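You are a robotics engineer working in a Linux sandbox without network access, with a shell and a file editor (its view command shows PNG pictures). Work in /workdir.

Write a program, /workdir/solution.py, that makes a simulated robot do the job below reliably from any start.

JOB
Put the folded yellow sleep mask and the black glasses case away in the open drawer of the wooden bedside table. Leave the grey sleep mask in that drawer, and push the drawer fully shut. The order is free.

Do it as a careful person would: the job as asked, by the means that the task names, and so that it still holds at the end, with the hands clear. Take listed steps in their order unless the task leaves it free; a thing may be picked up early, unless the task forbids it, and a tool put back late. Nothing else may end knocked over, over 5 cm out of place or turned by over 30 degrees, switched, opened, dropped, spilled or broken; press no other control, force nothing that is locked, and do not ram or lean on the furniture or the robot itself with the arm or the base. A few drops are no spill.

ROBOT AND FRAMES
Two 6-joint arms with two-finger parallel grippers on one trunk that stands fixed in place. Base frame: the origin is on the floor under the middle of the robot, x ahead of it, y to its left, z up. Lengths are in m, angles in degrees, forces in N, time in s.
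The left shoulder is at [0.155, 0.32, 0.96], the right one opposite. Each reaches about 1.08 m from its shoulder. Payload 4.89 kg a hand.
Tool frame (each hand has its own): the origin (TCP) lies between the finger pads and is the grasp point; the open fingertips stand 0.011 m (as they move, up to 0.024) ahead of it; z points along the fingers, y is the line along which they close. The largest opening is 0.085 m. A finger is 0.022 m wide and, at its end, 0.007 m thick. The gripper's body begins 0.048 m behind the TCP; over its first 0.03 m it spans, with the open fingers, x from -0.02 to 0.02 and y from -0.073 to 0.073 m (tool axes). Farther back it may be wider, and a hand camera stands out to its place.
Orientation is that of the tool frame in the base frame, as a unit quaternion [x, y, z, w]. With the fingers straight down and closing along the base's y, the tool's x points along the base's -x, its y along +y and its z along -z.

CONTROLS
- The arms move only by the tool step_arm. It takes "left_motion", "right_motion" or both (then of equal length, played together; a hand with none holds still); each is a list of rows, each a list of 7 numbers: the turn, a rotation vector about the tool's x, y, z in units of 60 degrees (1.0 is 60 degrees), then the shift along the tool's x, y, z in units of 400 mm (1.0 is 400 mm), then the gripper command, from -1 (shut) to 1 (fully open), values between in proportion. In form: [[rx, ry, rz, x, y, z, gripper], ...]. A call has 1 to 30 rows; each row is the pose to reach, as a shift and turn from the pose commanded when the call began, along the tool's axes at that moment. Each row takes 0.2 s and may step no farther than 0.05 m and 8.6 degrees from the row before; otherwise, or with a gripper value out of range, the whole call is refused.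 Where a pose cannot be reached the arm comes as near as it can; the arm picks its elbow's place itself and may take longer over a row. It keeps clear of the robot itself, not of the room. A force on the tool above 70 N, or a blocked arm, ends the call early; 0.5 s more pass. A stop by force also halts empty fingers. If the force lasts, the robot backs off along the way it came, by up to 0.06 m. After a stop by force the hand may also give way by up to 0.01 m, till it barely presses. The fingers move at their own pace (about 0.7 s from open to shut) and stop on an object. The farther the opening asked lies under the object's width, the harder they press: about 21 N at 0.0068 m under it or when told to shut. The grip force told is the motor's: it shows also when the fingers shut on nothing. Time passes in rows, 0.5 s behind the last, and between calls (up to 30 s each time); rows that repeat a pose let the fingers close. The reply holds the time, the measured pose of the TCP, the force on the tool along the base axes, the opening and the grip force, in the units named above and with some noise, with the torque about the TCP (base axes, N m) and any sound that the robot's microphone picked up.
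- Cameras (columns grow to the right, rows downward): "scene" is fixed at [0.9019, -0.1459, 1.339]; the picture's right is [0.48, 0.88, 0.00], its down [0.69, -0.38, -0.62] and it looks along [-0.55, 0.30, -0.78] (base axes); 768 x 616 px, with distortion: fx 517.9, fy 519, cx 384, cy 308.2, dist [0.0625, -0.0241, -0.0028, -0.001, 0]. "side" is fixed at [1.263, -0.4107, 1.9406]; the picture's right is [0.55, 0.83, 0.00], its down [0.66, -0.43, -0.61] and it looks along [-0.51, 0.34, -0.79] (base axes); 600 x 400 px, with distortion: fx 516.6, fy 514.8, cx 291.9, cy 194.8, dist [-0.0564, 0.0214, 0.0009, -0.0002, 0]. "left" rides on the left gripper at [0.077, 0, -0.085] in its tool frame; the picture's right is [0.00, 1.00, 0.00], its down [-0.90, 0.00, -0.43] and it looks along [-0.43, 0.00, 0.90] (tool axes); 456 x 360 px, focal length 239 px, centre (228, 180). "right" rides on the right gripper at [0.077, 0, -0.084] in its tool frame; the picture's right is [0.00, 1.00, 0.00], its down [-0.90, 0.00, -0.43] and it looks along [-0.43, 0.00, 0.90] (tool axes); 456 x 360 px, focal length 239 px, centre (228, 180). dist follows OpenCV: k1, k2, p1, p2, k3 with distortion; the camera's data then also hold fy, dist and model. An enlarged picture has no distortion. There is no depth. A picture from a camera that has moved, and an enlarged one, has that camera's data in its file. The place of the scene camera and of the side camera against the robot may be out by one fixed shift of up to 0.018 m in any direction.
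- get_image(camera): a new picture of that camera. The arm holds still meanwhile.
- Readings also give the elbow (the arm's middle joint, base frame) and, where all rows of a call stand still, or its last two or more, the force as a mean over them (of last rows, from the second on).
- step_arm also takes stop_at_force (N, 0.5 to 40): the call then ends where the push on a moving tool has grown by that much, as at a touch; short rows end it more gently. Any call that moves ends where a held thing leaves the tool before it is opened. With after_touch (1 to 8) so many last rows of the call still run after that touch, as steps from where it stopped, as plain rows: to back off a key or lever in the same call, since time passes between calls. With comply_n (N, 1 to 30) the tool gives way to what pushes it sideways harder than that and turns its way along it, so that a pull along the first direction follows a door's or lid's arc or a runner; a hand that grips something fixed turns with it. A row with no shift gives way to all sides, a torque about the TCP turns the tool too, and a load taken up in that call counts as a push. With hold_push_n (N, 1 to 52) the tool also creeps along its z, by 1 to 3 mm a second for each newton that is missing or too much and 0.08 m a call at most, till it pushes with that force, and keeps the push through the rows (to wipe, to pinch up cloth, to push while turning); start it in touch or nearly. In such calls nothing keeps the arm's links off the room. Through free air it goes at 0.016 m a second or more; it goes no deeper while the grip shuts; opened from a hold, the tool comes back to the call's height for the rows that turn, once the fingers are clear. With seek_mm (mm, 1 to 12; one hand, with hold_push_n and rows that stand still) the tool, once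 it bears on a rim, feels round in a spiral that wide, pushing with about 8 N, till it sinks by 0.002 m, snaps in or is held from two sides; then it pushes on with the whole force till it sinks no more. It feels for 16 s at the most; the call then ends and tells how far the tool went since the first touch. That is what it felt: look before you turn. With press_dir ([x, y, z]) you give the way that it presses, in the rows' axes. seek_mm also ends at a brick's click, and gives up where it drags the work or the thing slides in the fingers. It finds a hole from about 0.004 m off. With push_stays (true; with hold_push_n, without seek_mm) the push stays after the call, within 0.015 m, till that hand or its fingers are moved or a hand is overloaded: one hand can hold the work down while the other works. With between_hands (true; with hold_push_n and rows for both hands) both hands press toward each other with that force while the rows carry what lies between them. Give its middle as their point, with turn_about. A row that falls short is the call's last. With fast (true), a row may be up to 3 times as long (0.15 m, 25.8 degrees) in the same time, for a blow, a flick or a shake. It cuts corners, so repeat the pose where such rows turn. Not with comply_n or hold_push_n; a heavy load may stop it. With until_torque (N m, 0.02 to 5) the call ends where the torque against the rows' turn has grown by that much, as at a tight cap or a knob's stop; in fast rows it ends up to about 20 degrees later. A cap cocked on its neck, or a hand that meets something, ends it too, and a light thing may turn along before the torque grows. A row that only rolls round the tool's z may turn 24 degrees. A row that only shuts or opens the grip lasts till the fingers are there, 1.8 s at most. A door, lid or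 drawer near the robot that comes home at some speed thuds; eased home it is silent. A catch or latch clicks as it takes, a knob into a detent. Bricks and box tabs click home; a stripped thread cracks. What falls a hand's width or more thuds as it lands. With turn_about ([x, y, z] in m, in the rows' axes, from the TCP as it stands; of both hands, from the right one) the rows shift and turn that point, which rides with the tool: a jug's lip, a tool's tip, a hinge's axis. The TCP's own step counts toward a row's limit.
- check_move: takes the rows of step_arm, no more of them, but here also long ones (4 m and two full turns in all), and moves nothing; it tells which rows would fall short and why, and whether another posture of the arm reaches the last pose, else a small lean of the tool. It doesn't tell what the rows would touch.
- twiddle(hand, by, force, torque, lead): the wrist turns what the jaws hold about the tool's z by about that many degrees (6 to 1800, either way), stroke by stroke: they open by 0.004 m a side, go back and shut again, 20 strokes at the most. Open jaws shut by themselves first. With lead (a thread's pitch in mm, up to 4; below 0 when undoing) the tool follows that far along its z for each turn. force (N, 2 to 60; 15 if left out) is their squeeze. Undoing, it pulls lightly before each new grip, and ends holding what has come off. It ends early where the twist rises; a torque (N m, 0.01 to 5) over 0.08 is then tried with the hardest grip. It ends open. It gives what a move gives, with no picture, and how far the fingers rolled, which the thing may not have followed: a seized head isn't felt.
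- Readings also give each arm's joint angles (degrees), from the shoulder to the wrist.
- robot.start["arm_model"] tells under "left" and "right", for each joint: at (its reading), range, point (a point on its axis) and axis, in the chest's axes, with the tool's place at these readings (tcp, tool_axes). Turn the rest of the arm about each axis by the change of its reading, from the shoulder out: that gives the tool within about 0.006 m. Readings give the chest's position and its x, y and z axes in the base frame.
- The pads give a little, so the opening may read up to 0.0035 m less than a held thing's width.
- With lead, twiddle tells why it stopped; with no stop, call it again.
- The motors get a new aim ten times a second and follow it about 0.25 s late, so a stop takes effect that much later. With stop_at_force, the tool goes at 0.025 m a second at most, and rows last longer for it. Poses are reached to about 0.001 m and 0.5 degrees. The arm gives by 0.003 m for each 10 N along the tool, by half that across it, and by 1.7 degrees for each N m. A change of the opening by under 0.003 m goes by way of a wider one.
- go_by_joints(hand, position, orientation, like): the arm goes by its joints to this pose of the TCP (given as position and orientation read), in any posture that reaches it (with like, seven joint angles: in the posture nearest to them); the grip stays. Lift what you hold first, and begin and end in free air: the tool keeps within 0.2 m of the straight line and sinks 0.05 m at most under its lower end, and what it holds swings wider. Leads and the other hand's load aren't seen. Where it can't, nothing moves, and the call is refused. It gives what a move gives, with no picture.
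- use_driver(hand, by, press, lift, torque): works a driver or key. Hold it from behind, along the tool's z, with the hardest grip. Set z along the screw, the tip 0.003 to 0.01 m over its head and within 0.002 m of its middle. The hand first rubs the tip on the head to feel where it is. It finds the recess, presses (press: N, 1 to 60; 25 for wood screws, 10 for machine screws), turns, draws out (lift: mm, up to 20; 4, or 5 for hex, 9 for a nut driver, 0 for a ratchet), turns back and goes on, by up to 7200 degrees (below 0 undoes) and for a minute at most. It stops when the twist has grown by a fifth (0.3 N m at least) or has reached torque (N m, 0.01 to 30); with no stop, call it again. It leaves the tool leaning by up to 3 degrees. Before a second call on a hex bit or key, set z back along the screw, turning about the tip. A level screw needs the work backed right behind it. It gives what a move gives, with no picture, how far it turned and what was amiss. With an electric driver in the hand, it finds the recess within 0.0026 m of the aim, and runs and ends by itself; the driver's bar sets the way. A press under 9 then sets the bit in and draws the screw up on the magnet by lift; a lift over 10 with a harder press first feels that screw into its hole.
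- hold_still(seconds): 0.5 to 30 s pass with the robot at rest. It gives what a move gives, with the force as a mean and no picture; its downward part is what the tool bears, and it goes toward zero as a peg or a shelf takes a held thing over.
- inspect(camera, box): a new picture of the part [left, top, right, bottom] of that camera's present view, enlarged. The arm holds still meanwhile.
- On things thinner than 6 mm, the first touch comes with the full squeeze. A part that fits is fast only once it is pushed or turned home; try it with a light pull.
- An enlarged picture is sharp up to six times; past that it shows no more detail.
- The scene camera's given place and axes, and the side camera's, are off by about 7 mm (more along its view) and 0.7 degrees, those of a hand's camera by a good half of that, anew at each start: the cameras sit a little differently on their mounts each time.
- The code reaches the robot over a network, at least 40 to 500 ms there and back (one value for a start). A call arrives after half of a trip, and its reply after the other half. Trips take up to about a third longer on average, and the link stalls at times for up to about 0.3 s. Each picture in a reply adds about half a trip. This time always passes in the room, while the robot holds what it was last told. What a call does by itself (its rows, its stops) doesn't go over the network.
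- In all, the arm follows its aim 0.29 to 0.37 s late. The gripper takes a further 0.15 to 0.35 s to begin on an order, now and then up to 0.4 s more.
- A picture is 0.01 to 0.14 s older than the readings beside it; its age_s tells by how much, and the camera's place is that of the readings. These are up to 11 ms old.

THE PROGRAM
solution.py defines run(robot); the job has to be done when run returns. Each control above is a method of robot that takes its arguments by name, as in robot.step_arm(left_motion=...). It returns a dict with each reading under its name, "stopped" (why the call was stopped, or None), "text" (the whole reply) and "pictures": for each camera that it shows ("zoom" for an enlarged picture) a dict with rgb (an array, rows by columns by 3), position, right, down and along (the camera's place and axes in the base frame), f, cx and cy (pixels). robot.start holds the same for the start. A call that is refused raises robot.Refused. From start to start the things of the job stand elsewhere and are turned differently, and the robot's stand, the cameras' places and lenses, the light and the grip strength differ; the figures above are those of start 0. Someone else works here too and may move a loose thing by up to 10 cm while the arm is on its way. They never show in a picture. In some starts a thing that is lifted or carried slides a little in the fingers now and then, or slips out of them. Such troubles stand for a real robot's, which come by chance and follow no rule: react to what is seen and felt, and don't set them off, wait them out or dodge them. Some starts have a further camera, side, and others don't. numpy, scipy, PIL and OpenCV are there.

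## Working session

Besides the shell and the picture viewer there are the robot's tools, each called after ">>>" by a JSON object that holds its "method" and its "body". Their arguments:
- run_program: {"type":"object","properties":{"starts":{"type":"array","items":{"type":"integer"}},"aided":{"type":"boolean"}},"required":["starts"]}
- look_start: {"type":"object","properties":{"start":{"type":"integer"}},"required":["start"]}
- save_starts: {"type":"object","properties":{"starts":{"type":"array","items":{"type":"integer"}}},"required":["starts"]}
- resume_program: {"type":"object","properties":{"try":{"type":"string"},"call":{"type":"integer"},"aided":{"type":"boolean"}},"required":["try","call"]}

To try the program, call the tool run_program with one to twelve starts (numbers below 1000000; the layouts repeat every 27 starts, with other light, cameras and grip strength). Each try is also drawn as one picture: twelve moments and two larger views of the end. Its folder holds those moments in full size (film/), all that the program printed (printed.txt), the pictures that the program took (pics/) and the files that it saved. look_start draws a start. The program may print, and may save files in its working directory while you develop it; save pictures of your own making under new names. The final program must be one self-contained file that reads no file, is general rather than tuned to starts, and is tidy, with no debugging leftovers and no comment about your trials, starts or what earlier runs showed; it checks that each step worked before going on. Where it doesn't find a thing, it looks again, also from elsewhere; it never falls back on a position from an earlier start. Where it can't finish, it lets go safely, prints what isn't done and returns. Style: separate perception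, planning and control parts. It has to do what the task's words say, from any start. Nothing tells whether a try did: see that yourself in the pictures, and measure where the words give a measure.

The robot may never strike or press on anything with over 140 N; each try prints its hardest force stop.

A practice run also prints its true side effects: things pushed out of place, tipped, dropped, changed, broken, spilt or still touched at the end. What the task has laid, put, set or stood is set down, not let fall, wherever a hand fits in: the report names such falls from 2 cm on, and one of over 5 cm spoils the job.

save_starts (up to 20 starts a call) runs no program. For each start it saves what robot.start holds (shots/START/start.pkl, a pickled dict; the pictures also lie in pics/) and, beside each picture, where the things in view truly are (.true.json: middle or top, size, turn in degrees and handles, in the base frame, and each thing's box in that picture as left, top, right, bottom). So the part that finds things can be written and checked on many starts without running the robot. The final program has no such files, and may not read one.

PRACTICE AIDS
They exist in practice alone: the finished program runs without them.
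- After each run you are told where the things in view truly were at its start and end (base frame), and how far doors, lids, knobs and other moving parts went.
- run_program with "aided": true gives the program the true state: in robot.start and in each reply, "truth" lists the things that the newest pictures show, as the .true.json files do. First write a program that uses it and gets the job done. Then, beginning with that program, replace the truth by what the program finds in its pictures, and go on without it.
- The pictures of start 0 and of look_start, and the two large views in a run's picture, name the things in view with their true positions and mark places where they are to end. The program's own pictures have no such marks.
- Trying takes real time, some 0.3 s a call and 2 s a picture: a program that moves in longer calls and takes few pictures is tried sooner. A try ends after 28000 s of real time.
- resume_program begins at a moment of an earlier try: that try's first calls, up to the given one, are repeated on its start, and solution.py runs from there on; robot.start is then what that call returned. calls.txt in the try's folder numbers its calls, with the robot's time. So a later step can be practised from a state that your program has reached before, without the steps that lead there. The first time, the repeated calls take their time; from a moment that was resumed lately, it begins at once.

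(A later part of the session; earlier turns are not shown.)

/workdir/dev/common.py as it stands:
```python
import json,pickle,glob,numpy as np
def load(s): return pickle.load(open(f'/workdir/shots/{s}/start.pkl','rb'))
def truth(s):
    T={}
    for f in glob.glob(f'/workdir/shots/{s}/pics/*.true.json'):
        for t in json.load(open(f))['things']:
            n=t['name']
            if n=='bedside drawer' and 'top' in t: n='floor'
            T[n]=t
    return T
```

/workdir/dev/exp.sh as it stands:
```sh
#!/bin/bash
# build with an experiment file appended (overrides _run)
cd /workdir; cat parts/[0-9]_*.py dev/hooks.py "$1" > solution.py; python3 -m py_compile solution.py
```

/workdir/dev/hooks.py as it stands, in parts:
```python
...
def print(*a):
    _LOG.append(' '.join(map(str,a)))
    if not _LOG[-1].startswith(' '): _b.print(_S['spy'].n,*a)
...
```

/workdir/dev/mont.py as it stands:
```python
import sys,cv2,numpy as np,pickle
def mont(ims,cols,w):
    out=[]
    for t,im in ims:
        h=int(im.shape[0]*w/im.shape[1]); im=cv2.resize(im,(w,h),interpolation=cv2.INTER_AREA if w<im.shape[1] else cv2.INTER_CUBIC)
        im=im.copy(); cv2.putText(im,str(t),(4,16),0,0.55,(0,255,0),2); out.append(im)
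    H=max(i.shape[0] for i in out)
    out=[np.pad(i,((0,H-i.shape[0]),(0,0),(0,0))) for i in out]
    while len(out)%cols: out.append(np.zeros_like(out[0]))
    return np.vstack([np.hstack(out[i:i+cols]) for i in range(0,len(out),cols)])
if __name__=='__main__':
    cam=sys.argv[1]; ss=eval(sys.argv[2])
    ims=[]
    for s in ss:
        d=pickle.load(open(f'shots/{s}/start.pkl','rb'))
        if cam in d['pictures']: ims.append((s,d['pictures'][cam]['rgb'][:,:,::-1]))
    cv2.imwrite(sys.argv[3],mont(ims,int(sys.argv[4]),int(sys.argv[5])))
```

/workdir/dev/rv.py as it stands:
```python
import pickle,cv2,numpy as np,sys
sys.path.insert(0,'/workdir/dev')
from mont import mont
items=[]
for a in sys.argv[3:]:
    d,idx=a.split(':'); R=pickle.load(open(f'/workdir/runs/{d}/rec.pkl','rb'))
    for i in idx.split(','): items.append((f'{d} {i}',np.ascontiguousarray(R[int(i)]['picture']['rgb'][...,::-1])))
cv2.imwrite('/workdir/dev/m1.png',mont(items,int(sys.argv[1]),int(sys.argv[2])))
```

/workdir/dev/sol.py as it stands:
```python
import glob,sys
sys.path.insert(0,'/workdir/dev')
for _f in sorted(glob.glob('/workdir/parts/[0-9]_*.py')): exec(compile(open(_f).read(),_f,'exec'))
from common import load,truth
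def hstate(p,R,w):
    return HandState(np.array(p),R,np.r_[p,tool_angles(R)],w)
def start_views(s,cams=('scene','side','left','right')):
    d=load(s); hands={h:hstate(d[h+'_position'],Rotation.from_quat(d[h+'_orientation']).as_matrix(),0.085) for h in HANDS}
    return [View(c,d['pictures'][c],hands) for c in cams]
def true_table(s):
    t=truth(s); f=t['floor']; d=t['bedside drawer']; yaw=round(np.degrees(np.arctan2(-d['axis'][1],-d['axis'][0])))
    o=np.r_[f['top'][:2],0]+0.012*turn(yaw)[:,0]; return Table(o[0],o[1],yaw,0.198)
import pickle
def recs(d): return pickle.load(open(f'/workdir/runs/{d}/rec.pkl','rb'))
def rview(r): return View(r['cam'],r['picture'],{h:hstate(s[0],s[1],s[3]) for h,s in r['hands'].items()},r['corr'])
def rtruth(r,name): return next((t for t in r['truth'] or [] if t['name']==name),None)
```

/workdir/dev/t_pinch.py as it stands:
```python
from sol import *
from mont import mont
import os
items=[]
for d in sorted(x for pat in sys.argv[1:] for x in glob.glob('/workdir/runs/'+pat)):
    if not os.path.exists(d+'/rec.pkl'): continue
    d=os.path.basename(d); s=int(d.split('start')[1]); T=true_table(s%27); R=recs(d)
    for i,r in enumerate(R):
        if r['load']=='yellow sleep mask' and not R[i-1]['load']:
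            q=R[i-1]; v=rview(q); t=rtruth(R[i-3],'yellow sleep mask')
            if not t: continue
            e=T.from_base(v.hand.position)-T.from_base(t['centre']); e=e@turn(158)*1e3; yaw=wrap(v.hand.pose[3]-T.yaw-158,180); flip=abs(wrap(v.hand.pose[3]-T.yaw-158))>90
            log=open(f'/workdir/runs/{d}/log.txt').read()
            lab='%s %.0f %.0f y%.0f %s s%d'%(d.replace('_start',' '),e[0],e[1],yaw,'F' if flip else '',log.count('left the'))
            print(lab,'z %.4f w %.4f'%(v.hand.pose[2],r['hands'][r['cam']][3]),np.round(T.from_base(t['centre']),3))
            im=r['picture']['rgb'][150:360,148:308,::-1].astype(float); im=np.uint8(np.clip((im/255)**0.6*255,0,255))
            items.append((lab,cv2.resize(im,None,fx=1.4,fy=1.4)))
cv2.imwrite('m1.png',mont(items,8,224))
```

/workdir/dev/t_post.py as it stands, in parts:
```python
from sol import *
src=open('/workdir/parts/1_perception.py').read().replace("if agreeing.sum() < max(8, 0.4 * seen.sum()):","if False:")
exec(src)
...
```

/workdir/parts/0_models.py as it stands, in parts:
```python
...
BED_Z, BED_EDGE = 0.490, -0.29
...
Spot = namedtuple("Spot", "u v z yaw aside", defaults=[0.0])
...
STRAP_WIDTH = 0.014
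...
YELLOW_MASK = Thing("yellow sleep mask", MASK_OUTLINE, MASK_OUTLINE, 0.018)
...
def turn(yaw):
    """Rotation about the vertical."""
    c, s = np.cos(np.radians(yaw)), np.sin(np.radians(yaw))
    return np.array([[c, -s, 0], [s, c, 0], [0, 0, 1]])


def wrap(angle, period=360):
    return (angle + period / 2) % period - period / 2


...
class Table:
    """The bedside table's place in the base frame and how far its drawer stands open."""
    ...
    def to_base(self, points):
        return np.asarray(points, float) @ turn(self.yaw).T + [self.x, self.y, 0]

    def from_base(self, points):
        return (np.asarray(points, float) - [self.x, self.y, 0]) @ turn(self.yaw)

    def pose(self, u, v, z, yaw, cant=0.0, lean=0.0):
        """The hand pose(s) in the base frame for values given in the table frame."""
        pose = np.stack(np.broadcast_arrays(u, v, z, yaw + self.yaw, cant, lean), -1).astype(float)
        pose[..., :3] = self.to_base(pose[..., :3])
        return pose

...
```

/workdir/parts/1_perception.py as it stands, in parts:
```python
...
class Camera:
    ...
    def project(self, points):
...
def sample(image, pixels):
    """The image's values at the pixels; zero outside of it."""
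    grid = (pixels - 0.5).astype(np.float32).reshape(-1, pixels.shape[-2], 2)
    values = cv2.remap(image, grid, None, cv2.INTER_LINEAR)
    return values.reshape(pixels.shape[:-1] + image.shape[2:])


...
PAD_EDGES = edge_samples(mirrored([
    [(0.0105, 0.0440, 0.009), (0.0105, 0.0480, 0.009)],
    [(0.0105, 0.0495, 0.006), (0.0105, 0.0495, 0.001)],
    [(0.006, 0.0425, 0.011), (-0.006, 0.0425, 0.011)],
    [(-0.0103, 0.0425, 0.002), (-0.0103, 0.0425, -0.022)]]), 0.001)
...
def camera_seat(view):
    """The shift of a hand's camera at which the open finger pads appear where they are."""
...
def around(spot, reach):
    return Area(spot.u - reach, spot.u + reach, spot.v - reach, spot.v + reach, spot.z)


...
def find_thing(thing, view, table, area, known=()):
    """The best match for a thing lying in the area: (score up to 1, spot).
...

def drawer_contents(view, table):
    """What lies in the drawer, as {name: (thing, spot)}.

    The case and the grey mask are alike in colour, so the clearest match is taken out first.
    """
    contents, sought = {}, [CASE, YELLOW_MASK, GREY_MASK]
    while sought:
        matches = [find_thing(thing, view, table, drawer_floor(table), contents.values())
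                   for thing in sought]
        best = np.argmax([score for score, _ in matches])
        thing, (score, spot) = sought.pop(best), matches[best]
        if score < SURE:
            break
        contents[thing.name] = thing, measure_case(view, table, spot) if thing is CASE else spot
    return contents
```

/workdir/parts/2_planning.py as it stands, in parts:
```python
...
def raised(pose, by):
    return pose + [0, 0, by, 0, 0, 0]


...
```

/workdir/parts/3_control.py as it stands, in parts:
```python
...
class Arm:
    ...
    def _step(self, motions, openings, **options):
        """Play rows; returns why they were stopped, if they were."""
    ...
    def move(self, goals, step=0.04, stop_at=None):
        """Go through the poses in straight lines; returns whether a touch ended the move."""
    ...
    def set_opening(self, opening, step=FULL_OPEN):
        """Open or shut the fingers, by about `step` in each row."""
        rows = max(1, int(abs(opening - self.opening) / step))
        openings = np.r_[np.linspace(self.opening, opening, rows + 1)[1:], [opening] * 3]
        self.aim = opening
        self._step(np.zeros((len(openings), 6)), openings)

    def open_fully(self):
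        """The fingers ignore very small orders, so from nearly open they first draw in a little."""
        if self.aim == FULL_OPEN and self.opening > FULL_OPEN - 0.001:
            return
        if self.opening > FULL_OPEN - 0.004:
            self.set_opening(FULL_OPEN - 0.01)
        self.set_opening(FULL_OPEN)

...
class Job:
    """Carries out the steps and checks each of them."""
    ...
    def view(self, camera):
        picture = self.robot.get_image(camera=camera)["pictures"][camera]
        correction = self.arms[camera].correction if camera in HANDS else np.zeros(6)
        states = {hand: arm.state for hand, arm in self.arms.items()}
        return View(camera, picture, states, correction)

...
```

View /workdir/dev/m1.png

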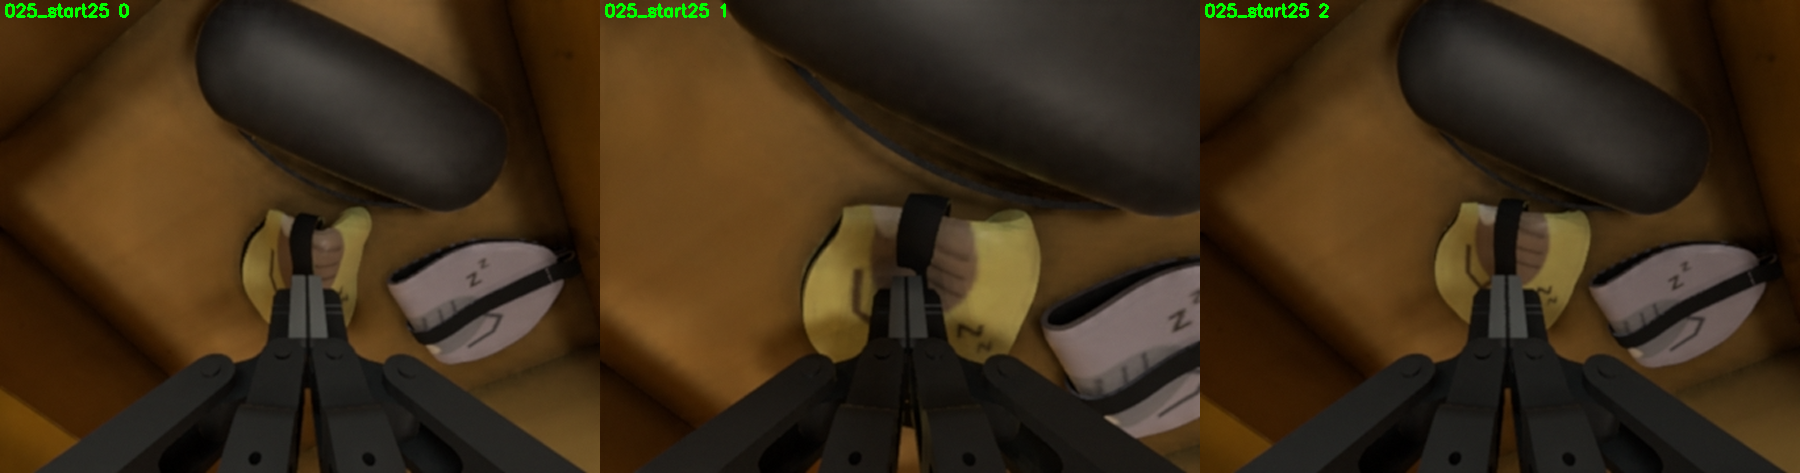

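```bash
cd /workdir/dev; python3 t_pinch.py '02[1-3]_*'
```

```text
021 0 -18 -0 y-2 F s0 z 0.5066 w 0.0106 [-0.343 -0.373  0.498]
021 1 -20 1 y-0 F s0 z 0.5063 w 0.0097 [-0.343 -0.373  0.498]
021 21 -14 -1 y0 F s0 z 0.5064 w 0.0108 [-0.343 -0.373  0.498]
021 3 -16 1 y0 F s0 z 0.5063 w 0.0090 [-0.343 -0.373  0.498]
021 6 -18 -1 y-0 F s0 z 0.5065 w 0.0108 [-0.344 -0.373  0.498]
021 7 -19 -2 y-0 F s0 z 0.5067 w 0.0089 [-0.343 -0.373  0.498]
021 8 -11 -1 y-0 F s0 z 0.5066 w 0.0098 [-0.343 -0.373  0.498]
021 9 -20 1 y-0 F s0 z 0.5066 w 0.0101 [-0.344 -0.373  0.498]
022 0 -19 -1 y0 F s0 z 0.5068 w 0.0108 [-0.343 -0.373  0.498]
022 10 -19 -2 y0 F s1 z 0.5065 w 0.0097 [-0.343 -0.373  0.498]
022 11 -19 0 y0 F s0 z 0.5066 w 0.0097 [-0.343 -0.373  0.498]
022 13 -17 -3 y0 F s0 z 0.5065 w 0.0102 [-0.344 -0.374  0.498]
022 14 -19 -2 y-0 F s0 z 0.5066 w 0.0095 [-0.343 -0.373  0.498]
022 15 -17 -0 y0 F s0 z 0.5067 w 0.0089 [-0.344 -0.374  0.498]
022 17 -18 -0 y-0 F s0 z 0.5067 w 0.0100 [-0.344 -0.374  0.498]
022 18 -16 -2 y0 F s0 z 0.5064 w 0.0102 [-0.343 -0.373  0.498]
023 16 -18 -2 y-0 F s0 z 0.5066 w 0.0102 [-0.343 -0.373  0.498]
023 19 -19 -0 y-0 F s0 z 0.5063 w 0.0094 [-0.344 -0.373  0.498]
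023 20 -17 -1 y-0 F s0 z 0.5065 w 0.0109 [-0.343 -0.373  0.498]
023 22 -17 -2 y-0 F s0 z 0.5070 w 0.0108 [-0.343 -0.373  0.498]
023 23 -19 1 y0 F s0 z 0.5063 w 0.0096 [-0.343 -0.373  0.498]
023 24 -19 1 y-0 F s0 z 0.5063 w 0.0096 [-0.343 -0.373  0.498]
023 25 -17 2 y-0 F s2 z 0.5066 w 0.0100 [-0.343 -0.373  0.498]
023 26 -18 0 y-0 F s0 z 0.5068 w 0.0099 [-0.343 -0.373  0.498]
023 27 -20 -1 y0 F s0 z 0.5063 w 0.0095 [-0.343 -0.373  0.498]
023 28 -19 -3 y-0 F s0 z 0.5071 w 0.0101 [-0.343 -0.373  0.498]
023 29 -19 -2 y-0 F s0 z 0.5063 w 0.0096 [-0.344 -0.374  0.498]
023 5 -17 -0 y-0 F s0 z 0.5065 w 0.0103 [-0.343 -0.373  0.498]
```

View /workdir/dev/m1.png

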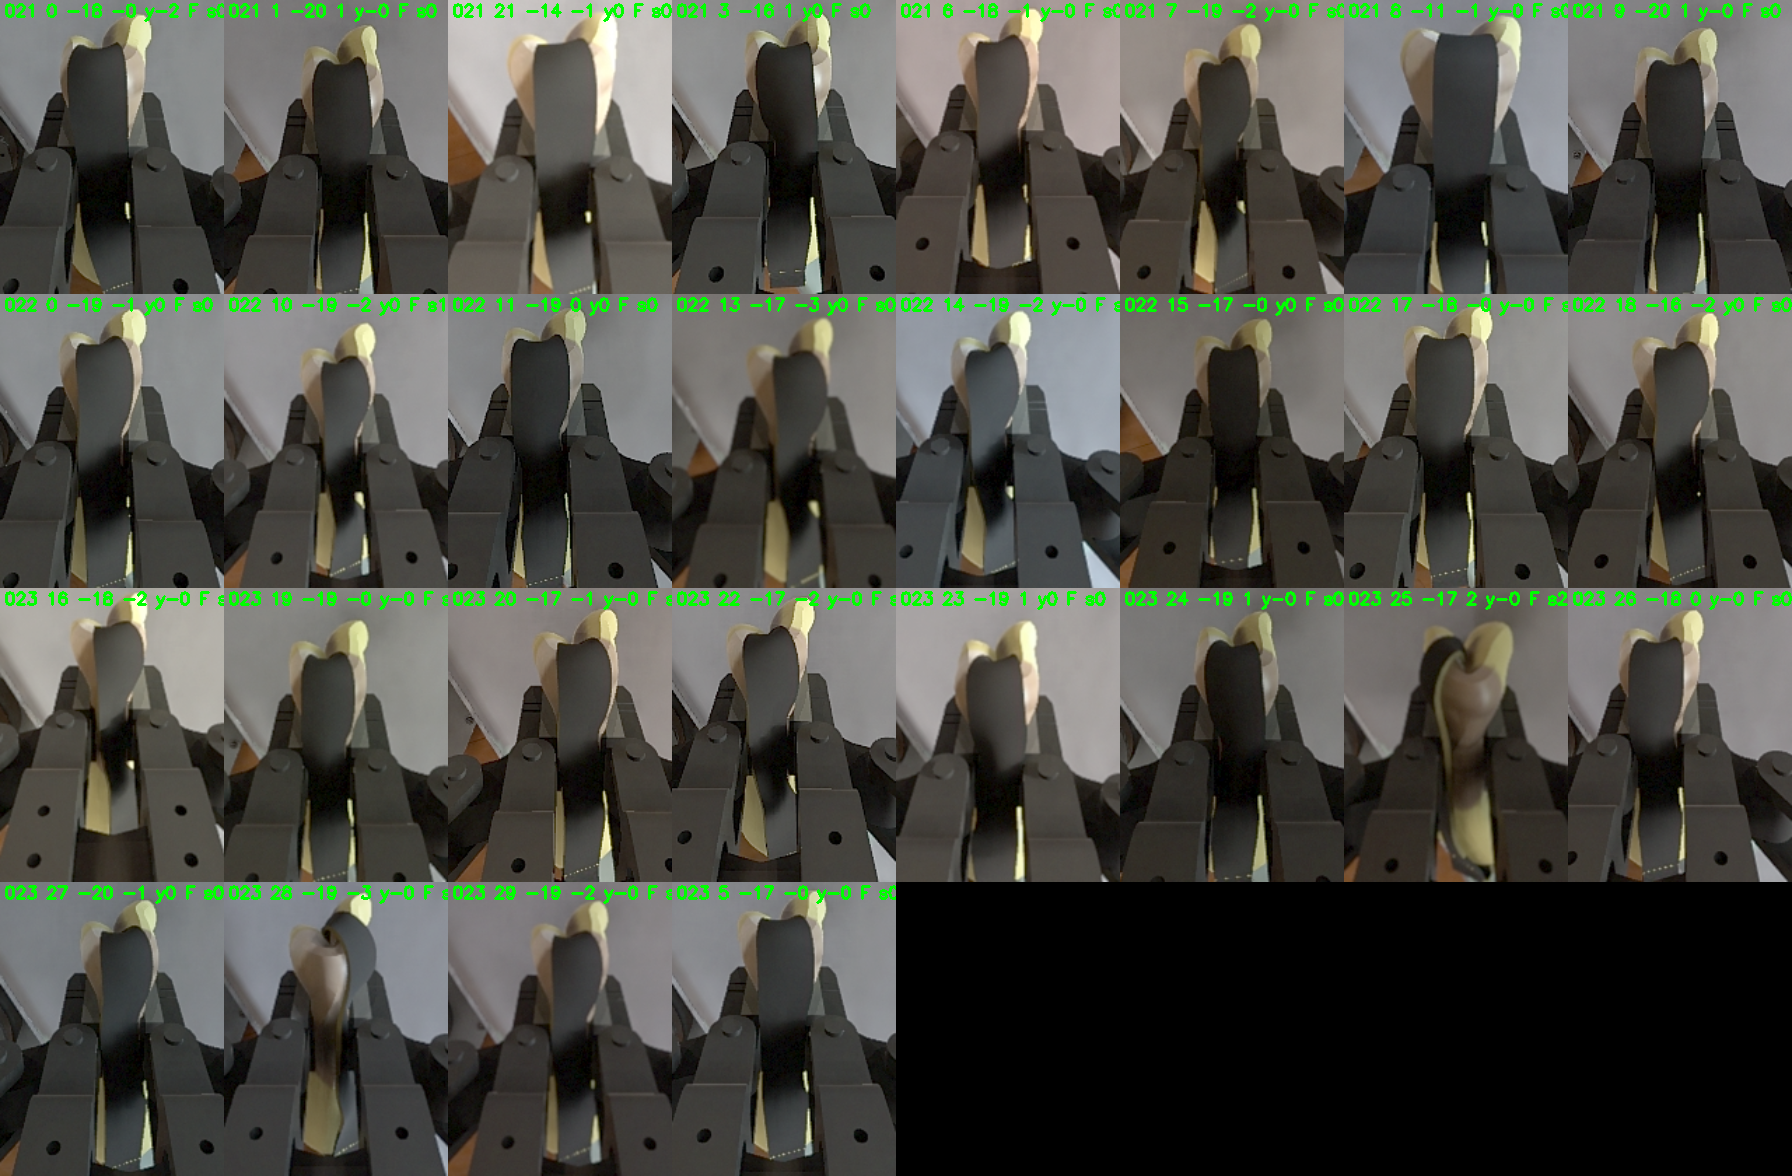

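```bash
cd /workdir; sed -n '/find.*yellow/,/in hand/p' runs/023_start23/log.txt | cut -c1-170 | head -20; grep measure_table runs/023_start23/log.txt | sed -n 4p; cat > dev/e_pinch.py <<'EOF'

def _snap(job,arm,name):
    v=job.view(arm.hand); t=[t for t in _S['spy'].truth if 'yellow' in t['name']]
    if t: _b.print(name,'w %.4f'%arm.opening,'z %.4f'%arm.pose[2],'mask in hand',np.round((t[0]['centre']-arm.pose[:3])@arm.state.axes*1e3,1),'top',t[0]['top_z']); return t[0]
def _pinch(self,final,force):
    self.aim = final
    for _ in range(10):
        openings = np.r_[[self.opening] * 3, np.arange(self.opening - 0.0042, final, -0.0042), [final] * 4]
        if not self._step(np.zeros((len(openings), 6)), openings, hold_push_n=force): return
        _b.print('stop at',self.opening)
def _run(robot):
    job=Job(robot); job.table=T=Table(0.4845,0.337,45,0.26); arm=job.working=job.arms['left']
    for dx,dy,dyaw,final,force in TRIALS:
        arm.open_fully(); t=_snap(job,arm,'before'); c=T.from_base(t['centre'])
        p=c+turn(158)@[-0.018+dx,dy,0]; pose=T.pose(p[0],p[1],BED_Z+0.0165,158+180+dyaw)
        arm.move([raised(pose,0.04),raised(pose,0.016)],0.01); arm.move([raised(pose,-0.014)],0.002,stop_at=3); _snap(job,arm,'seated')
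        _pinch(arm,final,force); _snap(job,arm,'pinched'); at=arm.pose
        arm.move([raised(at,0.035)],0.01); _snap(job,arm,'lifted')
        arm.move([at+[0,0.15,0.035,40,0,0],raised(at,0.035)],0.025); _snap(job,arm,'carried')
        arm.move([raised(at,0.012)],0.005); arm.move([at],0.0015,stop_at=3); arm.set_opening(0.07,0.008); arm.move([raised(at,0.06)],0.01); _snap(job,arm,'after')
EOF
cat > dev/ep.sh <<'EOF'
#!/bin/bash
cd /workdir; (cat ${2:-dev/e_pinch.py}; echo "TRIALS=$1") > dev/e_tmp.py; dev/exp.sh dev/e_tmp.py
EOF
chmod +x dev/ep.sh; dev/ep.sh "[(0,0.004,0,0,4)]"
```

```text
  find 21 yellow sleep mask 0.84 [-0.33, -0.372, 0.49, 160.0, 0.0] TRUE [-0.3413, -0.3735, 0.498] yaw False tilt None z 0.51
  find 21 yellow sleep mask 0.87 [-0.318, -0.372, 0.49, 160.0, 0.0] TRUE [-0.3413, -0.3735, 0.498] yaw False tilt None z 0.51
   [57] 192.1 l n=17  T=[-0.1872, -0.2046, 0.6301] w=0.0854 F=[0.7, -0.4, 0.6]  
   [58] 196.1 l n=16  T=[-0.3308, -0.3698, 0.5972] w=0.0854 F=[0.2, 0.2, -0.6]  
  find 22 yellow sleep mask 0.84 [-0.326, -0.378, 0.49, 158.0, 0.0] TRUE [-0.3413, -0.3735, 0.498] yaw False tilt None z 0.51
   [60] 199.4 l n=5  T=[-0.3261, -0.3784, 0.5473] w=0.0854 F=[-0.1, 0.0, -0.2]  
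  find 23 yellow sleep mask 0.82 [-0.324, -0.38, 0.49, 158.0, 0.0] TRUE [-0.3413, -0.3735, 0.498] yaw False tilt None z 0.51
   [62] 202.8 l n=6  T=[-0.3239, -0.3798, 0.5224] w=0.0854 F=[0.5, 0.1, 1.3]  
   [63] 205.6 l n=17 {'stop': 3} T=[-0.3234, -0.3813, 0.5063] w=0.0854 F=[0.0, 0.2, 2.2] stopped in row 11 (left hand): touch; the commande 
  find 24 yellow sleep mask 0.62 [-0.32, -0.38, 0.49, 158.0, 0.0] TRUE [-0.3413, -0.3735, 0.496] yaw False tilt None z 0.507
   [65] 218.0 l n=27 {'hold': 4} T=[-0.323, -0.3809, 0.5199] w=0.0100 F=[-1.5, 1.1, 5.1]  
   [66] 220.0 l n=6  T=[-0.3236, -0.3815, 0.5537] w=0.0096 F=[0.5, -0.1, -0.3]  
  in hand 25 ([-18.5, -0.5, 10.7], False, None)
  find 28 yellow sleep mask 0.60 [-0.0747, -0.02, 0.307, 52.0, 0.0] TRUE [-0.0631, -0.0059, 0.315] yaw False tilt None z 0.328
  find 28 grey sleep mask 0.96 [-0.1487, 0.076, 0.307, 182.0, 0.0] TRUE [-0.1637, 0.0745, 0.315] yaw False tilt None z 0.327
  find 28 glasses case 0.76 [-0.1487, -0.076, 0.307, 124.0, 0.0] TRUE [-0.1457, -0.0747, 0.327] yaw 125.1 tilt 0 z [0.307, 0.347]
  find 28 yellow sleep mask 0.60 [-0.0747, -0.02, 0.307, 52.0, 0.0] TRUE [-0.0631, -0.0059, 0.315] yaw False tilt None z 0.328
  measure_case [-0.1466, -0.0755, 0.307, 124.9021, 0.0]
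  find 28 yellow sleep mask 0.59 [-0.0727, -0.018, 0.307, 52.0, 0.0] TRUE [-0.0631, -0.0059, 0.315] yaw False tilt None z 0.328
   [82] 280.0 l n=4  T=[-0.0134, 0.0013, 0.67] w=0.0000 F=[1.2, 0.4, -0.4]  
  measure_table 17 ([0.4837, 0.3364, 44.9472, 0.2578], [3.3, -4.1, 3.5, -0.7, -0.5, -2.1], ('err', [-0.4, 0.8]))
```

>>> {"method": "resume_program", "body": {"try": "023_start23", "call": 59, "aided": true}}

```text
start 23: the program ran to its end; ended at 227 s after 15 calls; force stops 0; side effects: the machine was left at fault (strap fault mask yellow); picture: runs/031_start23/film.png
truly, at the start (base frame, m): yellow sleep mask middle [0.506, -0.169, 0.498]; bedside drawer top [0.476, 0.329, 0.307], turned -45.0 degrees; glasses case middle [0.608, 0.614, 0.493], turned -133.0 degrees; bedside drawer middle [0.458, 0.311, 0.338], slid to 0.198 (shut 0.0, open 0.27)
truly, at the end (base frame, m): yellow sleep mask middle [0.506, -0.169, 0.506]; bedside drawer top [0.432, 0.285, 0.307], turned -45.0 degrees; glasses case middle [0.434, 0.181, 0.327], turned 171.0 degrees; bedside drawer middle [0.414, 0.267, 0.338], slid to 0.2605 (shut 0.0, open 0.27)
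truly, parts that move: bedside drawer slides from 0 (shut) to 270 (open) mm: 198 at the start, 198 to 260.5 on the way, 260.5 at the end
before w 0.0850 z 0.5969 mask in hand [-8.7  6.9 98.9] top 0.51
seated w 0.0850 z 0.5068 mask in hand [-17.4  -5.1   9.8] top 0.508
pinched w 0.0099 z 0.5207 mask in hand [-17.1   1.   12.7] top 0.538
lifted w 0.0097 z 0.5541 mask in hand [-17.3   0.2  14.1] top 0.571
carried w 0.0092 z 0.5551 mask in hand [-16.8   1.1  14.2] top 0.573
after w 0.0705 z 0.5806 mask in hand [-19.5  -4.   74.5] top 0.533
sounds []
15 cpu 0 s
```

```bash
cd /workdir; dev/ep.sh "[(0,0.004,0,0.03,4)]"
```

```text
(no output)
```

>>> {"method": "resume_program", "body": {"try": "023_start23", "call": 59, "aided": true}}

```text
start 23: the program ran to its end; ended at 224 s after 15 calls; force stops 0; side effects: the machine was left at fault (strap fault mask yellow); picture: runs/032_start23/film.png
truly, at the start (base frame, m): yellow sleep mask middle [0.506, -0.169, 0.498]; bedside drawer top [0.476, 0.329, 0.307], turned -45.0 degrees; glasses case middle [0.608, 0.614, 0.493], turned -133.0 degrees; bedside drawer middle [0.458, 0.311, 0.338], slid to 0.198 (shut 0.0, open 0.27)
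truly, at the end (base frame, m): yellow sleep mask middle [0.512, -0.159, 0.498]; bedside drawer top [0.432, 0.285, 0.307], turned -45.0 degrees; glasses case middle [0.434, 0.181, 0.327], turned 171.0 degrees; bedside drawer middle [0.414, 0.267, 0.338], slid to 0.2605 (shut 0.0, open 0.27)
truly, parts that move: bedside drawer slides from 0 (shut) to 270 (open) mm: 198 at the start, 198 to 260.5 on the way, 260.5 at the end
before w 0.0850 z 0.5967 mask in hand [-8.8  6.9 98.7] top 0.51
seated w 0.0850 z 0.5065 mask in hand [-17.4  -5.6   9.5] top 0.508
pinched w 0.0298 z 0.5187 mask in hand [-17.4   0.8  11.7] top 0.533
lifted w 0.0297 z 0.5522 mask in hand [-14.9  -2.3  23.2] top 0.566
carried w 0.0297 z 0.5525 mask in hand [-9.6 -6.5 29.5] top 0.566
after w 0.0702 z 0.5780 mask in hand [ -8.4 -12.7  79.9] top 0.513
sounds []
15 cpu 0 s
```

```bash
cd /workdir; dev/ep.sh "[(0,0.004,0,0.018,4)]"
```

```text
(no output)
```

>>> {"method": "resume_program", "body": {"try": "023_start23", "call": 59, "aided": true}}

```text
start 23: the program ran to its end; ended at 226 s after 15 calls; force stops 0; side effects: none; picture: runs/033_start23/film.png
truly, at the start (base frame, m): yellow sleep mask middle [0.506, -0.169, 0.498]; bedside drawer top [0.476, 0.329, 0.307], turned -45.0 degrees; glasses case middle [0.608, 0.614, 0.493], turned -133.0 degrees; bedside drawer middle [0.458, 0.311, 0.338], slid to 0.198 (shut 0.0, open 0.27)
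truly, at the end (base frame, m): yellow sleep mask middle [0.507, -0.168, 0.498]; bedside drawer top [0.432, 0.285, 0.307], turned -45.0 degrees; glasses case middle [0.434, 0.181, 0.327], turned 171.0 degrees; bedside drawer middle [0.414, 0.267, 0.338], slid to 0.2605 (shut 0.0, open 0.27)
truly, parts that move: bedside drawer slides from 0 (shut) to 270 (open) mm: 198 at the start, 198 to 260.5 on the way, 260.5 at the end
before w 0.0850 z 0.5967 mask in hand [-8.8  6.9 98.7] top 0.51
seated w 0.0850 z 0.5067 mask in hand [-17.4  -5.3   9.7] top 0.508
pinched w 0.0174 z 0.5197 mask in hand [-17.9   0.4  11.6] top 0.538
lifted w 0.0173 z 0.5525 mask in hand [-17.1   0.2  14.5] top 0.57
carried w 0.0173 z 0.5543 mask in hand [-17.7  -0.2  14.2] top 0.572
after w 0.0707 z 0.5797 mask in hand [-17.4  -5.9  81.7] top 0.511
sounds []
15 cpu 0 s
```

```bash
cd /workdir; python3 dev/rv.py 5 380 031_start23:1,2,3,4,5 032_start23:1,2,3,4,5 033_start23:1,2,3,4,5
```

```text
(no output)
```

View /workdir/dev/m1.png

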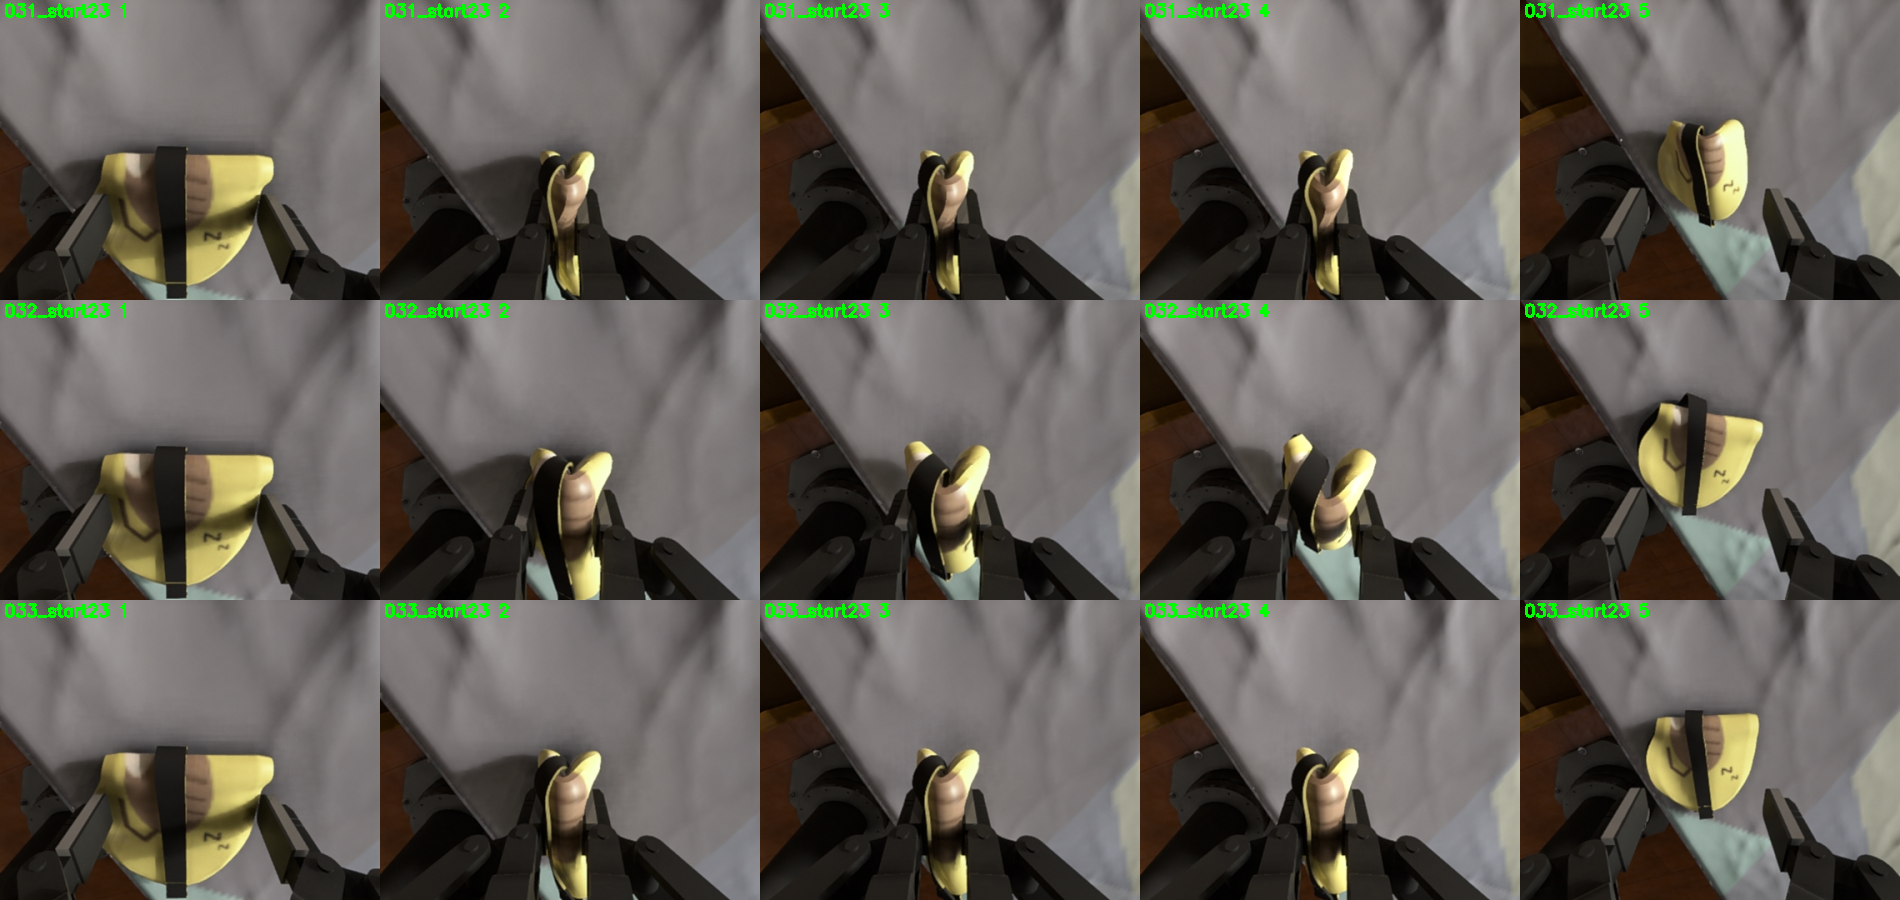

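```bash
cd /workdir; python3 - <<'EOF'
p='parts/1_perception.py'; s=open(p).read()
s=s.replace('''def drawer_contents(''','''def measure_strap(view, table, spot):
    """The spot of a mask, set right onto the middle line of its strap in a near view."""
    xs, ys = np.arange(-0.025, 0.05, 0.003), np.arange(-0.02, 0.0201, 0.00025)
    grid = np.stack(np.meshgrid(xs, ys, [0.016], indexing="ij"), -1)[:, :, 0]
    pixels = view.camera.project(table.to_base(grid @ turn(spot.yaw).T + spot[:3]))
    light = np.log(sample(view.rgb, pixels)[..., 0] + 12)
    rising = np.tanh((light[:, 4:] - light[:, :-4]) / 0.5) * sample(view.free, pixels[:, 2:-2])

    def support(offset, slope):
        edges = offset + slope * xs + [[-STRAP_WIDTH / 2], [STRAP_WIDTH / 2]]
        return sum(np.interp(high, ys[2:-2], row) - np.interp(low, ys[2:-2], row)
                   for low, high, row in zip(*edges, cv2.blur(rising, (7, 1))))

    offset, slope = max(product(np.arange(-0.006, 0.006, 0.00025), np.arange(-0.12, 0.121, 0.01)),
                        key=lambda line: support(*line))
    u, v, _ = spot[:3] + offset * turn(spot.yaw)[:, 1]
    return Spot(u, v, spot.z, spot.yaw + np.degrees(slope))


def drawer_contents(''')
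open(p,'w').write(s)
EOF
cd dev; cat > t_strap.py <<'EOF'
from sol import *
import os,time
for d in sorted(x for pat in sys.argv[1:] for x in glob.glob('/workdir/runs/'+pat)):
    d=os.path.basename(d); R=recs(d)
    for i,r in enumerate(R):
        if r['load']=='yellow sleep mask' and not R[i-1]['load']:
            hand=rview(R[i-1]).hand; out=[]
            for q in R[i-3:i]:
                v=rview(q); T=Table(*q['table']); c=T.from_base(hand.position)
                sc,sp=find_thing(YELLOW_MASK,v,T,around(Spot(c[0],c[1],BED_Z,0),0.03))
                t0=time.time(); s2=measure_strap(v,T,sp); dt=time.time()-t0
                f=lambda s:((T.to_base([s.u,s.v,0])-hand.position)@turn(hand.pose[3])*1e3,wrap(s.yaw+T.yaw-hand.pose[3],180))
                (e,y),(e2,y2)=f(sp),f(s2)
                out.append('%.2f x%5.1f y%5.1f %4.1f -> y%5.1f %4.1f'%(sc,e[0],e[1],y,e2[1],y2))
            print('%-12s'%d,' | '.join(out),'%.2fs'%dt)
EOF
python3 t_strap.py '02[1-3]_*'
```

```text
021_start0   0.83 x -0.8 y  1.8  2.2 -> y  0.6  2.2 | 0.80 x  1.8 y  0.8  2.2 -> y  0.8  2.2 | 0.66 x  3.6 y  1.6  2.2 -> y  0.6  2.2 0.19s
021_start1   0.86 x -2.6 y  1.1 -0.3 -> y  0.9 -0.3 | 0.84 x -2.6 y  1.1 -0.3 -> y  0.9 -0.3 | 0.67 x  1.9 y  0.7 -0.3 -> y  0.2 -0.3 0.19s
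021_start21  0.85 x  0.0 y  0.0 -0.1 -> y -1.0 -0.1 | 0.82 x  0.0 y  0.0 -0.1 -> y -0.5 -0.1 | 0.66 x  1.9 y  0.7 -0.1 -> y -1.0 -0.7 0.19s
021_start3   0.86 x -2.6 y  1.1 -0.1 -> y  1.1 -0.1 | 0.84 x  0.0 y  0.0 -2.1 -> y  0.5 -0.4 | 0.69 x  3.7 y  1.5  1.9 -> y -0.0 -0.4 0.20s
021_start6   0.84 x -2.6 y  1.1  0.2 -> y  0.3  0.7 | 0.79 x  0.0 y  0.0  0.2 -> y  0.0  0.2 | 0.66 x  3.7 y  1.5  0.2 -> y -0.2  0.2 0.19s
021_start7   0.87 x -1.9 y -0.7 -2.0 -> y  0.3  0.3 | 0.83 x  0.0 y  0.0 -0.0 -> y  0.0 -0.0 | 0.68 x  4.5 y -0.4 -0.0 -> y -0.6 -0.0 0.20s
021_start8   0.82 x -0.7 y  1.9 -0.0 -> y  1.1 -0.0 | 0.77 x -0.7 y  1.9 -0.0 -> y  1.4 -0.0 | 0.61 x -0.7 y  1.9 -0.0 -> y  0.4 -1.2 0.22s
021_start9   0.85 x -2.6 y  1.1  0.1 -> y  1.1  0.1 | 0.83 x -0.8 y  1.9  0.1 -> y  1.4  0.1 | 0.66 x  3.7 y  1.5  0.1 -> y  0.8 -0.5 0.20s
022_start0   0.83 x -1.9 y -0.8 -2.0 -> y -0.5  0.3 | 0.81 x  0.0 y  0.0  0.0 -> y -0.7  0.0 | 0.66 x  1.9 y  0.8  0.0 -> y -1.0 -0.5 0.20s
022_start10  0.85 x -1.9 y -0.7 -0.1 -> y -0.7 -0.1 | 0.82 x  0.0 y  0.0 -0.1 -> y -0.7 -0.1 | 0.68 x  2.6 y -1.1 -0.1 -> y -1.6 -0.7 0.20s
022_start11  0.85 x -4.5 y  0.4 -0.0 -> y  0.4 -0.0 | 0.83 x  0.0 y  0.0 -0.0 -> y  0.5 -0.0 | 0.69 x  1.9 y  0.7 -0.0 -> y -0.3 -0.0 0.19s
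022_start13  0.89 x -1.9 y -0.7 -0.2 -> y -1.5 -0.2 | 0.86 x  0.0 y  0.0  1.8 -> y -1.0  0.1 | 0.70 x  4.5 y -0.4 -0.2 -> y -1.6 -0.2 0.19s
022_start14  0.81 x -2.6 y  1.1  0.2 -> y -0.4  0.2 | 0.77 x  0.0 y  0.0  0.2 -> y -0.2  0.2 | 0.64 x  4.5 y -0.3  0.2 -> y -1.6 -0.4 0.19s
022_start15  0.89 x -0.7 y  1.9 -0.1 -> y  1.4 -0.1 | 0.84 x  1.9 y  0.7 -0.1 -> y  1.5 -0.1 | 0.74 x  3.7 y  1.5 -0.1 -> y  1.0 -0.1 0.19s
022_start17  0.86 x -2.6 y  1.1 -0.0 -> y  0.6 -0.0 | 0.84 x  1.9 y  0.7 -0.0 -> y  0.7 -0.0 | 0.71 x  3.7 y  1.5 -0.0 -> y  0.2 -0.0 0.19s
022_start18  0.86 x  0.7 y -1.9 -0.1 -> y -1.6  0.5 | 0.83 x  2.6 y -1.1 -0.1 -> y -1.4 -0.1 | 0.69 x  4.5 y -0.4 -0.1 -> y -1.4 -0.1 0.19s
023_start16  0.88 x  0.0 y  0.0 -0.0 -> y -0.7 -0.0 | 0.84 x  2.6 y -1.1 -0.0 -> y -1.1 -0.0 | 0.72 x  4.5 y -0.4 -0.0 -> y -2.1 -0.0 0.19s
023_start19  0.89 x -4.5 y  0.3  0.4 -> y  0.3  0.4 | 0.87 x  0.0 y  0.0  0.4 -> y  0.0  0.4 | 0.71 x  1.8 y  0.8  0.4 -> y -0.2 -0.2 0.20s
023_start20  0.87 x -1.9 y -0.8  0.1 -> y -0.8  0.1 | 0.83 x  0.0 y  0.0  0.1 -> y -0.7  0.1 | 0.69 x  4.5 y -0.4  0.1 -> y -0.9 -0.5 0.20s
023_start22  0.84 x -1.9 y -0.8  0.1 -> y -1.3  0.1 | 0.79 x  0.8 y -1.9  0.1 -> y -1.6  0.1 | 0.69 x  2.6 y -1.1  0.1 -> y -1.8  0.1 0.19s
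023_start23  0.84 x -2.6 y  1.1 -2.1 -> y  0.6 -0.4 | 0.81 x -0.7 y  1.9 -0.1 -> y  0.6 -0.1 | 0.62 x  3.7 y  1.5 -0.1 -> y  0.2 -0.1 0.19s
023_start24  0.88 x -2.6 y  1.1  0.2 -> y  1.3  0.2 | 0.86 x -0.8 y  1.9  0.2 -> y  1.9  0.2 | 0.68 x  2.9 y  3.4  0.2 -> y  2.4  0.2 0.20s
023_start25  0.88 x  0.0 y  0.0 -0.0 -> y  0.2 -0.0 | 0.85 x  0.0 y  0.0 -0.0 -> y  0.7 -0.0 | 0.70 x  3.7 y  1.5 -0.0 -> y  0.7 -0.0 0.19s
023_start26  0.85 x -2.6 y  1.1 -0.1 -> y  0.6 -0.1 | 0.81 x -0.7 y  1.9 -0.1 -> y  0.9  0.5 | 0.68 x  1.9 y  0.7 -0.1 -> y -0.3 -0.7 0.19s
023_start27  0.83 x -4.5 y  0.4  0.0 -> y -0.4  0.0 | 0.82 x -1.9 y -0.7  0.0 -> y -0.5  0.0 | 0.67 x  2.6 y -1.1  0.0 -> y -1.1 -0.6 0.20s
023_start28  0.81 x -1.9 y -0.8  0.1 -> y -1.3  0.1 | 0.78 x  0.0 y  0.0  0.1 -> y -1.5  0.1 | 0.67 x  4.5 y -0.4  0.1 -> y -2.1 -0.5 0.21s
023_start29  0.84 x -1.9 y -0.7 -2.1 -> y -0.2  0.1 | 0.81 x  0.0 y  0.0 -0.1 -> y -0.2 -0.1 | 0.68 x  1.9 y  0.7 -0.1 -> y -0.3 -0.1 0.20s
023_start5   0.84 x -0.0 y  0.0  0.1 -> y  0.2  0.1 | 0.81 x -0.0 y  0.0  0.1 -> y  0.2  0.1 | 0.69 x  4.5 y -0.3 -1.9 -> y -0.1 -0.2 0.19s
```

```bash
cd /workdir/dev; grep measure_table ../runs/023_start25/log.txt ../runs/023_start24/log.txt; cat > t_strap2.py <<'EOF'
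from sol import *
from mont import mont
items=[]
for d in sys.argv[1:]:
    R=recs(d)
    for i,r in enumerate(R):
        if r['load']=='yellow sleep mask' and not R[i-1]['load']:
            for q in R[i-2:i]:
                v=rview(q); k=3; im=np.uint8(255*(v.picture['rgb'][120:340,118:338,::-1]/255)**0.6); im=cv2.resize(im,None,fx=k,fy=k,interpolation=cv2.INTER_CUBIC)
                P=np.vstack([PAD_EDGES[:,0],[[x,0,0.002] for x in np.arange(-.06,.04,.005)]])
                for p in v.camera.project(P@v.hand.axes.T+v.hand.position): cv2.circle(im,tuple(np.int32((p-[118,120])*k)),1,(0,0,255),-1)
                items.append((d,im)); print(d,np.round(q['corr']*1e3,1),np.round(np.array(camera_seat(v))*1e3,1),v.hand.opening)
cv2.imwrite('m1.png',mont(items,4,480))
EOF
python3 t_strap2.py 023_start25 023_start24 023_start28 023_start16
```

```text
../runs/023_start25/log.txt:  measure_table 4 ([0.4851, 0.3385, 44.9091, 0.1996], [1.9, -0.3, 2.9, -0.6, 1.1, 1.6], ('err', [0.5, -0.3]))
../runs/023_start25/log.txt:  measure_table 5 ([0.4851, 0.3388, 44.9723, 0.2616], [1.9, -0.2, 3.1, -0.4, 0.6, 0.8], ('err', [-0.0, -0.6]))
../runs/023_start25/log.txt:  measure_table 10 ([0.4849, 0.3397, 44.9641, 0.2585], [-1.2, -0.9, 0.4, -0.2, -1.7, -2.5], ('err', [-3.5, -1.3]))
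../runs/023_start25/log.txt:  measure_table 17 ([0.4852, 0.3399, 44.9251, 0.2587], [-1.1, -0.8, 0.4, -0.3, -2.0, -2.6], ('err', [-3.7, -1.3]))
../runs/023_start25/log.txt:  measure_table 28 ([0.4854, 0.3397, 44.8295, 0.2591], [-1.3, -0.7, 0.5, -0.3, -2.0, -2.3], ('err', [-3.3, -1.1]))
../runs/023_start24/log.txt:  measure_table 4 ([0.4849, 0.3383, 44.8744, 0.1994], [-0.7, 1.5, 1.4, -0.9, -0.4, -0.0], ('err', [0.5, -0.3]))
../runs/023_start24/log.txt:  measure_table 5 ([0.4851, 0.3378, 44.9305, 0.2607], [-0.2, 1.7, 1.3, -0.7, -0.4, 0.1], ('err', [1.3, 0.1]))
../runs/023_start24/log.txt:  measure_table 10 ([0.483, 0.3387, 45.3004, 0.2602], [-1.0, -0.8, 4.5, -0.6, -0.4, 1.5], ('err', [1.6, -1.5]))
../runs/023_start24/log.txt:  measure_table 17 None
../runs/023_start24/log.txt:  measure_table 18 ([0.4875, 0.3376, 45.0916, 0.2606], [-2.2, -0.8, 4.3, -1.0, 0.8, 1.6], ('err', [-0.5, 2.2]))
../runs/023_start24/log.txt:  measure_table 29 ([0.4832, 0.3388, 45.3624, 0.2602], [-0.9, -0.5, 4.3, -0.5, -0.4, 0.8], ('err', [1.4, -1.4]))
023_start25 [-1.1 -0.8  0.4 -0.3 -2.  -2.6] [-3.  -1.2  0. ] 0.085
023_start25 [-1.1 -0.8  0.4 -0.3 -2.  -2.6] [-3.  -0.6  1.5] 0.085
023_start24 [-2.2 -0.8  4.3 -1.   0.8  1.6] [-2.4 -0.6  4.5] 0.085
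023_start24 [-2.2 -0.8  4.3 -1.   0.8  1.6] [-1.8 -1.2  6. ] 0.085
023_start28 [ 0.5  2.  -3.7 -1.   1.   1.4] [ 1.2  3.  -3. ] 0.085
023_start28 [ 0.5  2.  -3.7 -1.   1.   1.4] [ 1.2  2.4 -3. ] 0.085
023_start16 [ 0.7  3.8 -7.4 -1.3  1.1  1.1] [ 0.6  4.2 -7.5] 0.085
023_start16 [ 0.7  3.8 -7.4 -1.3  1.1  1.1] [ 0.6  4.8 -7.5] 0.085
```

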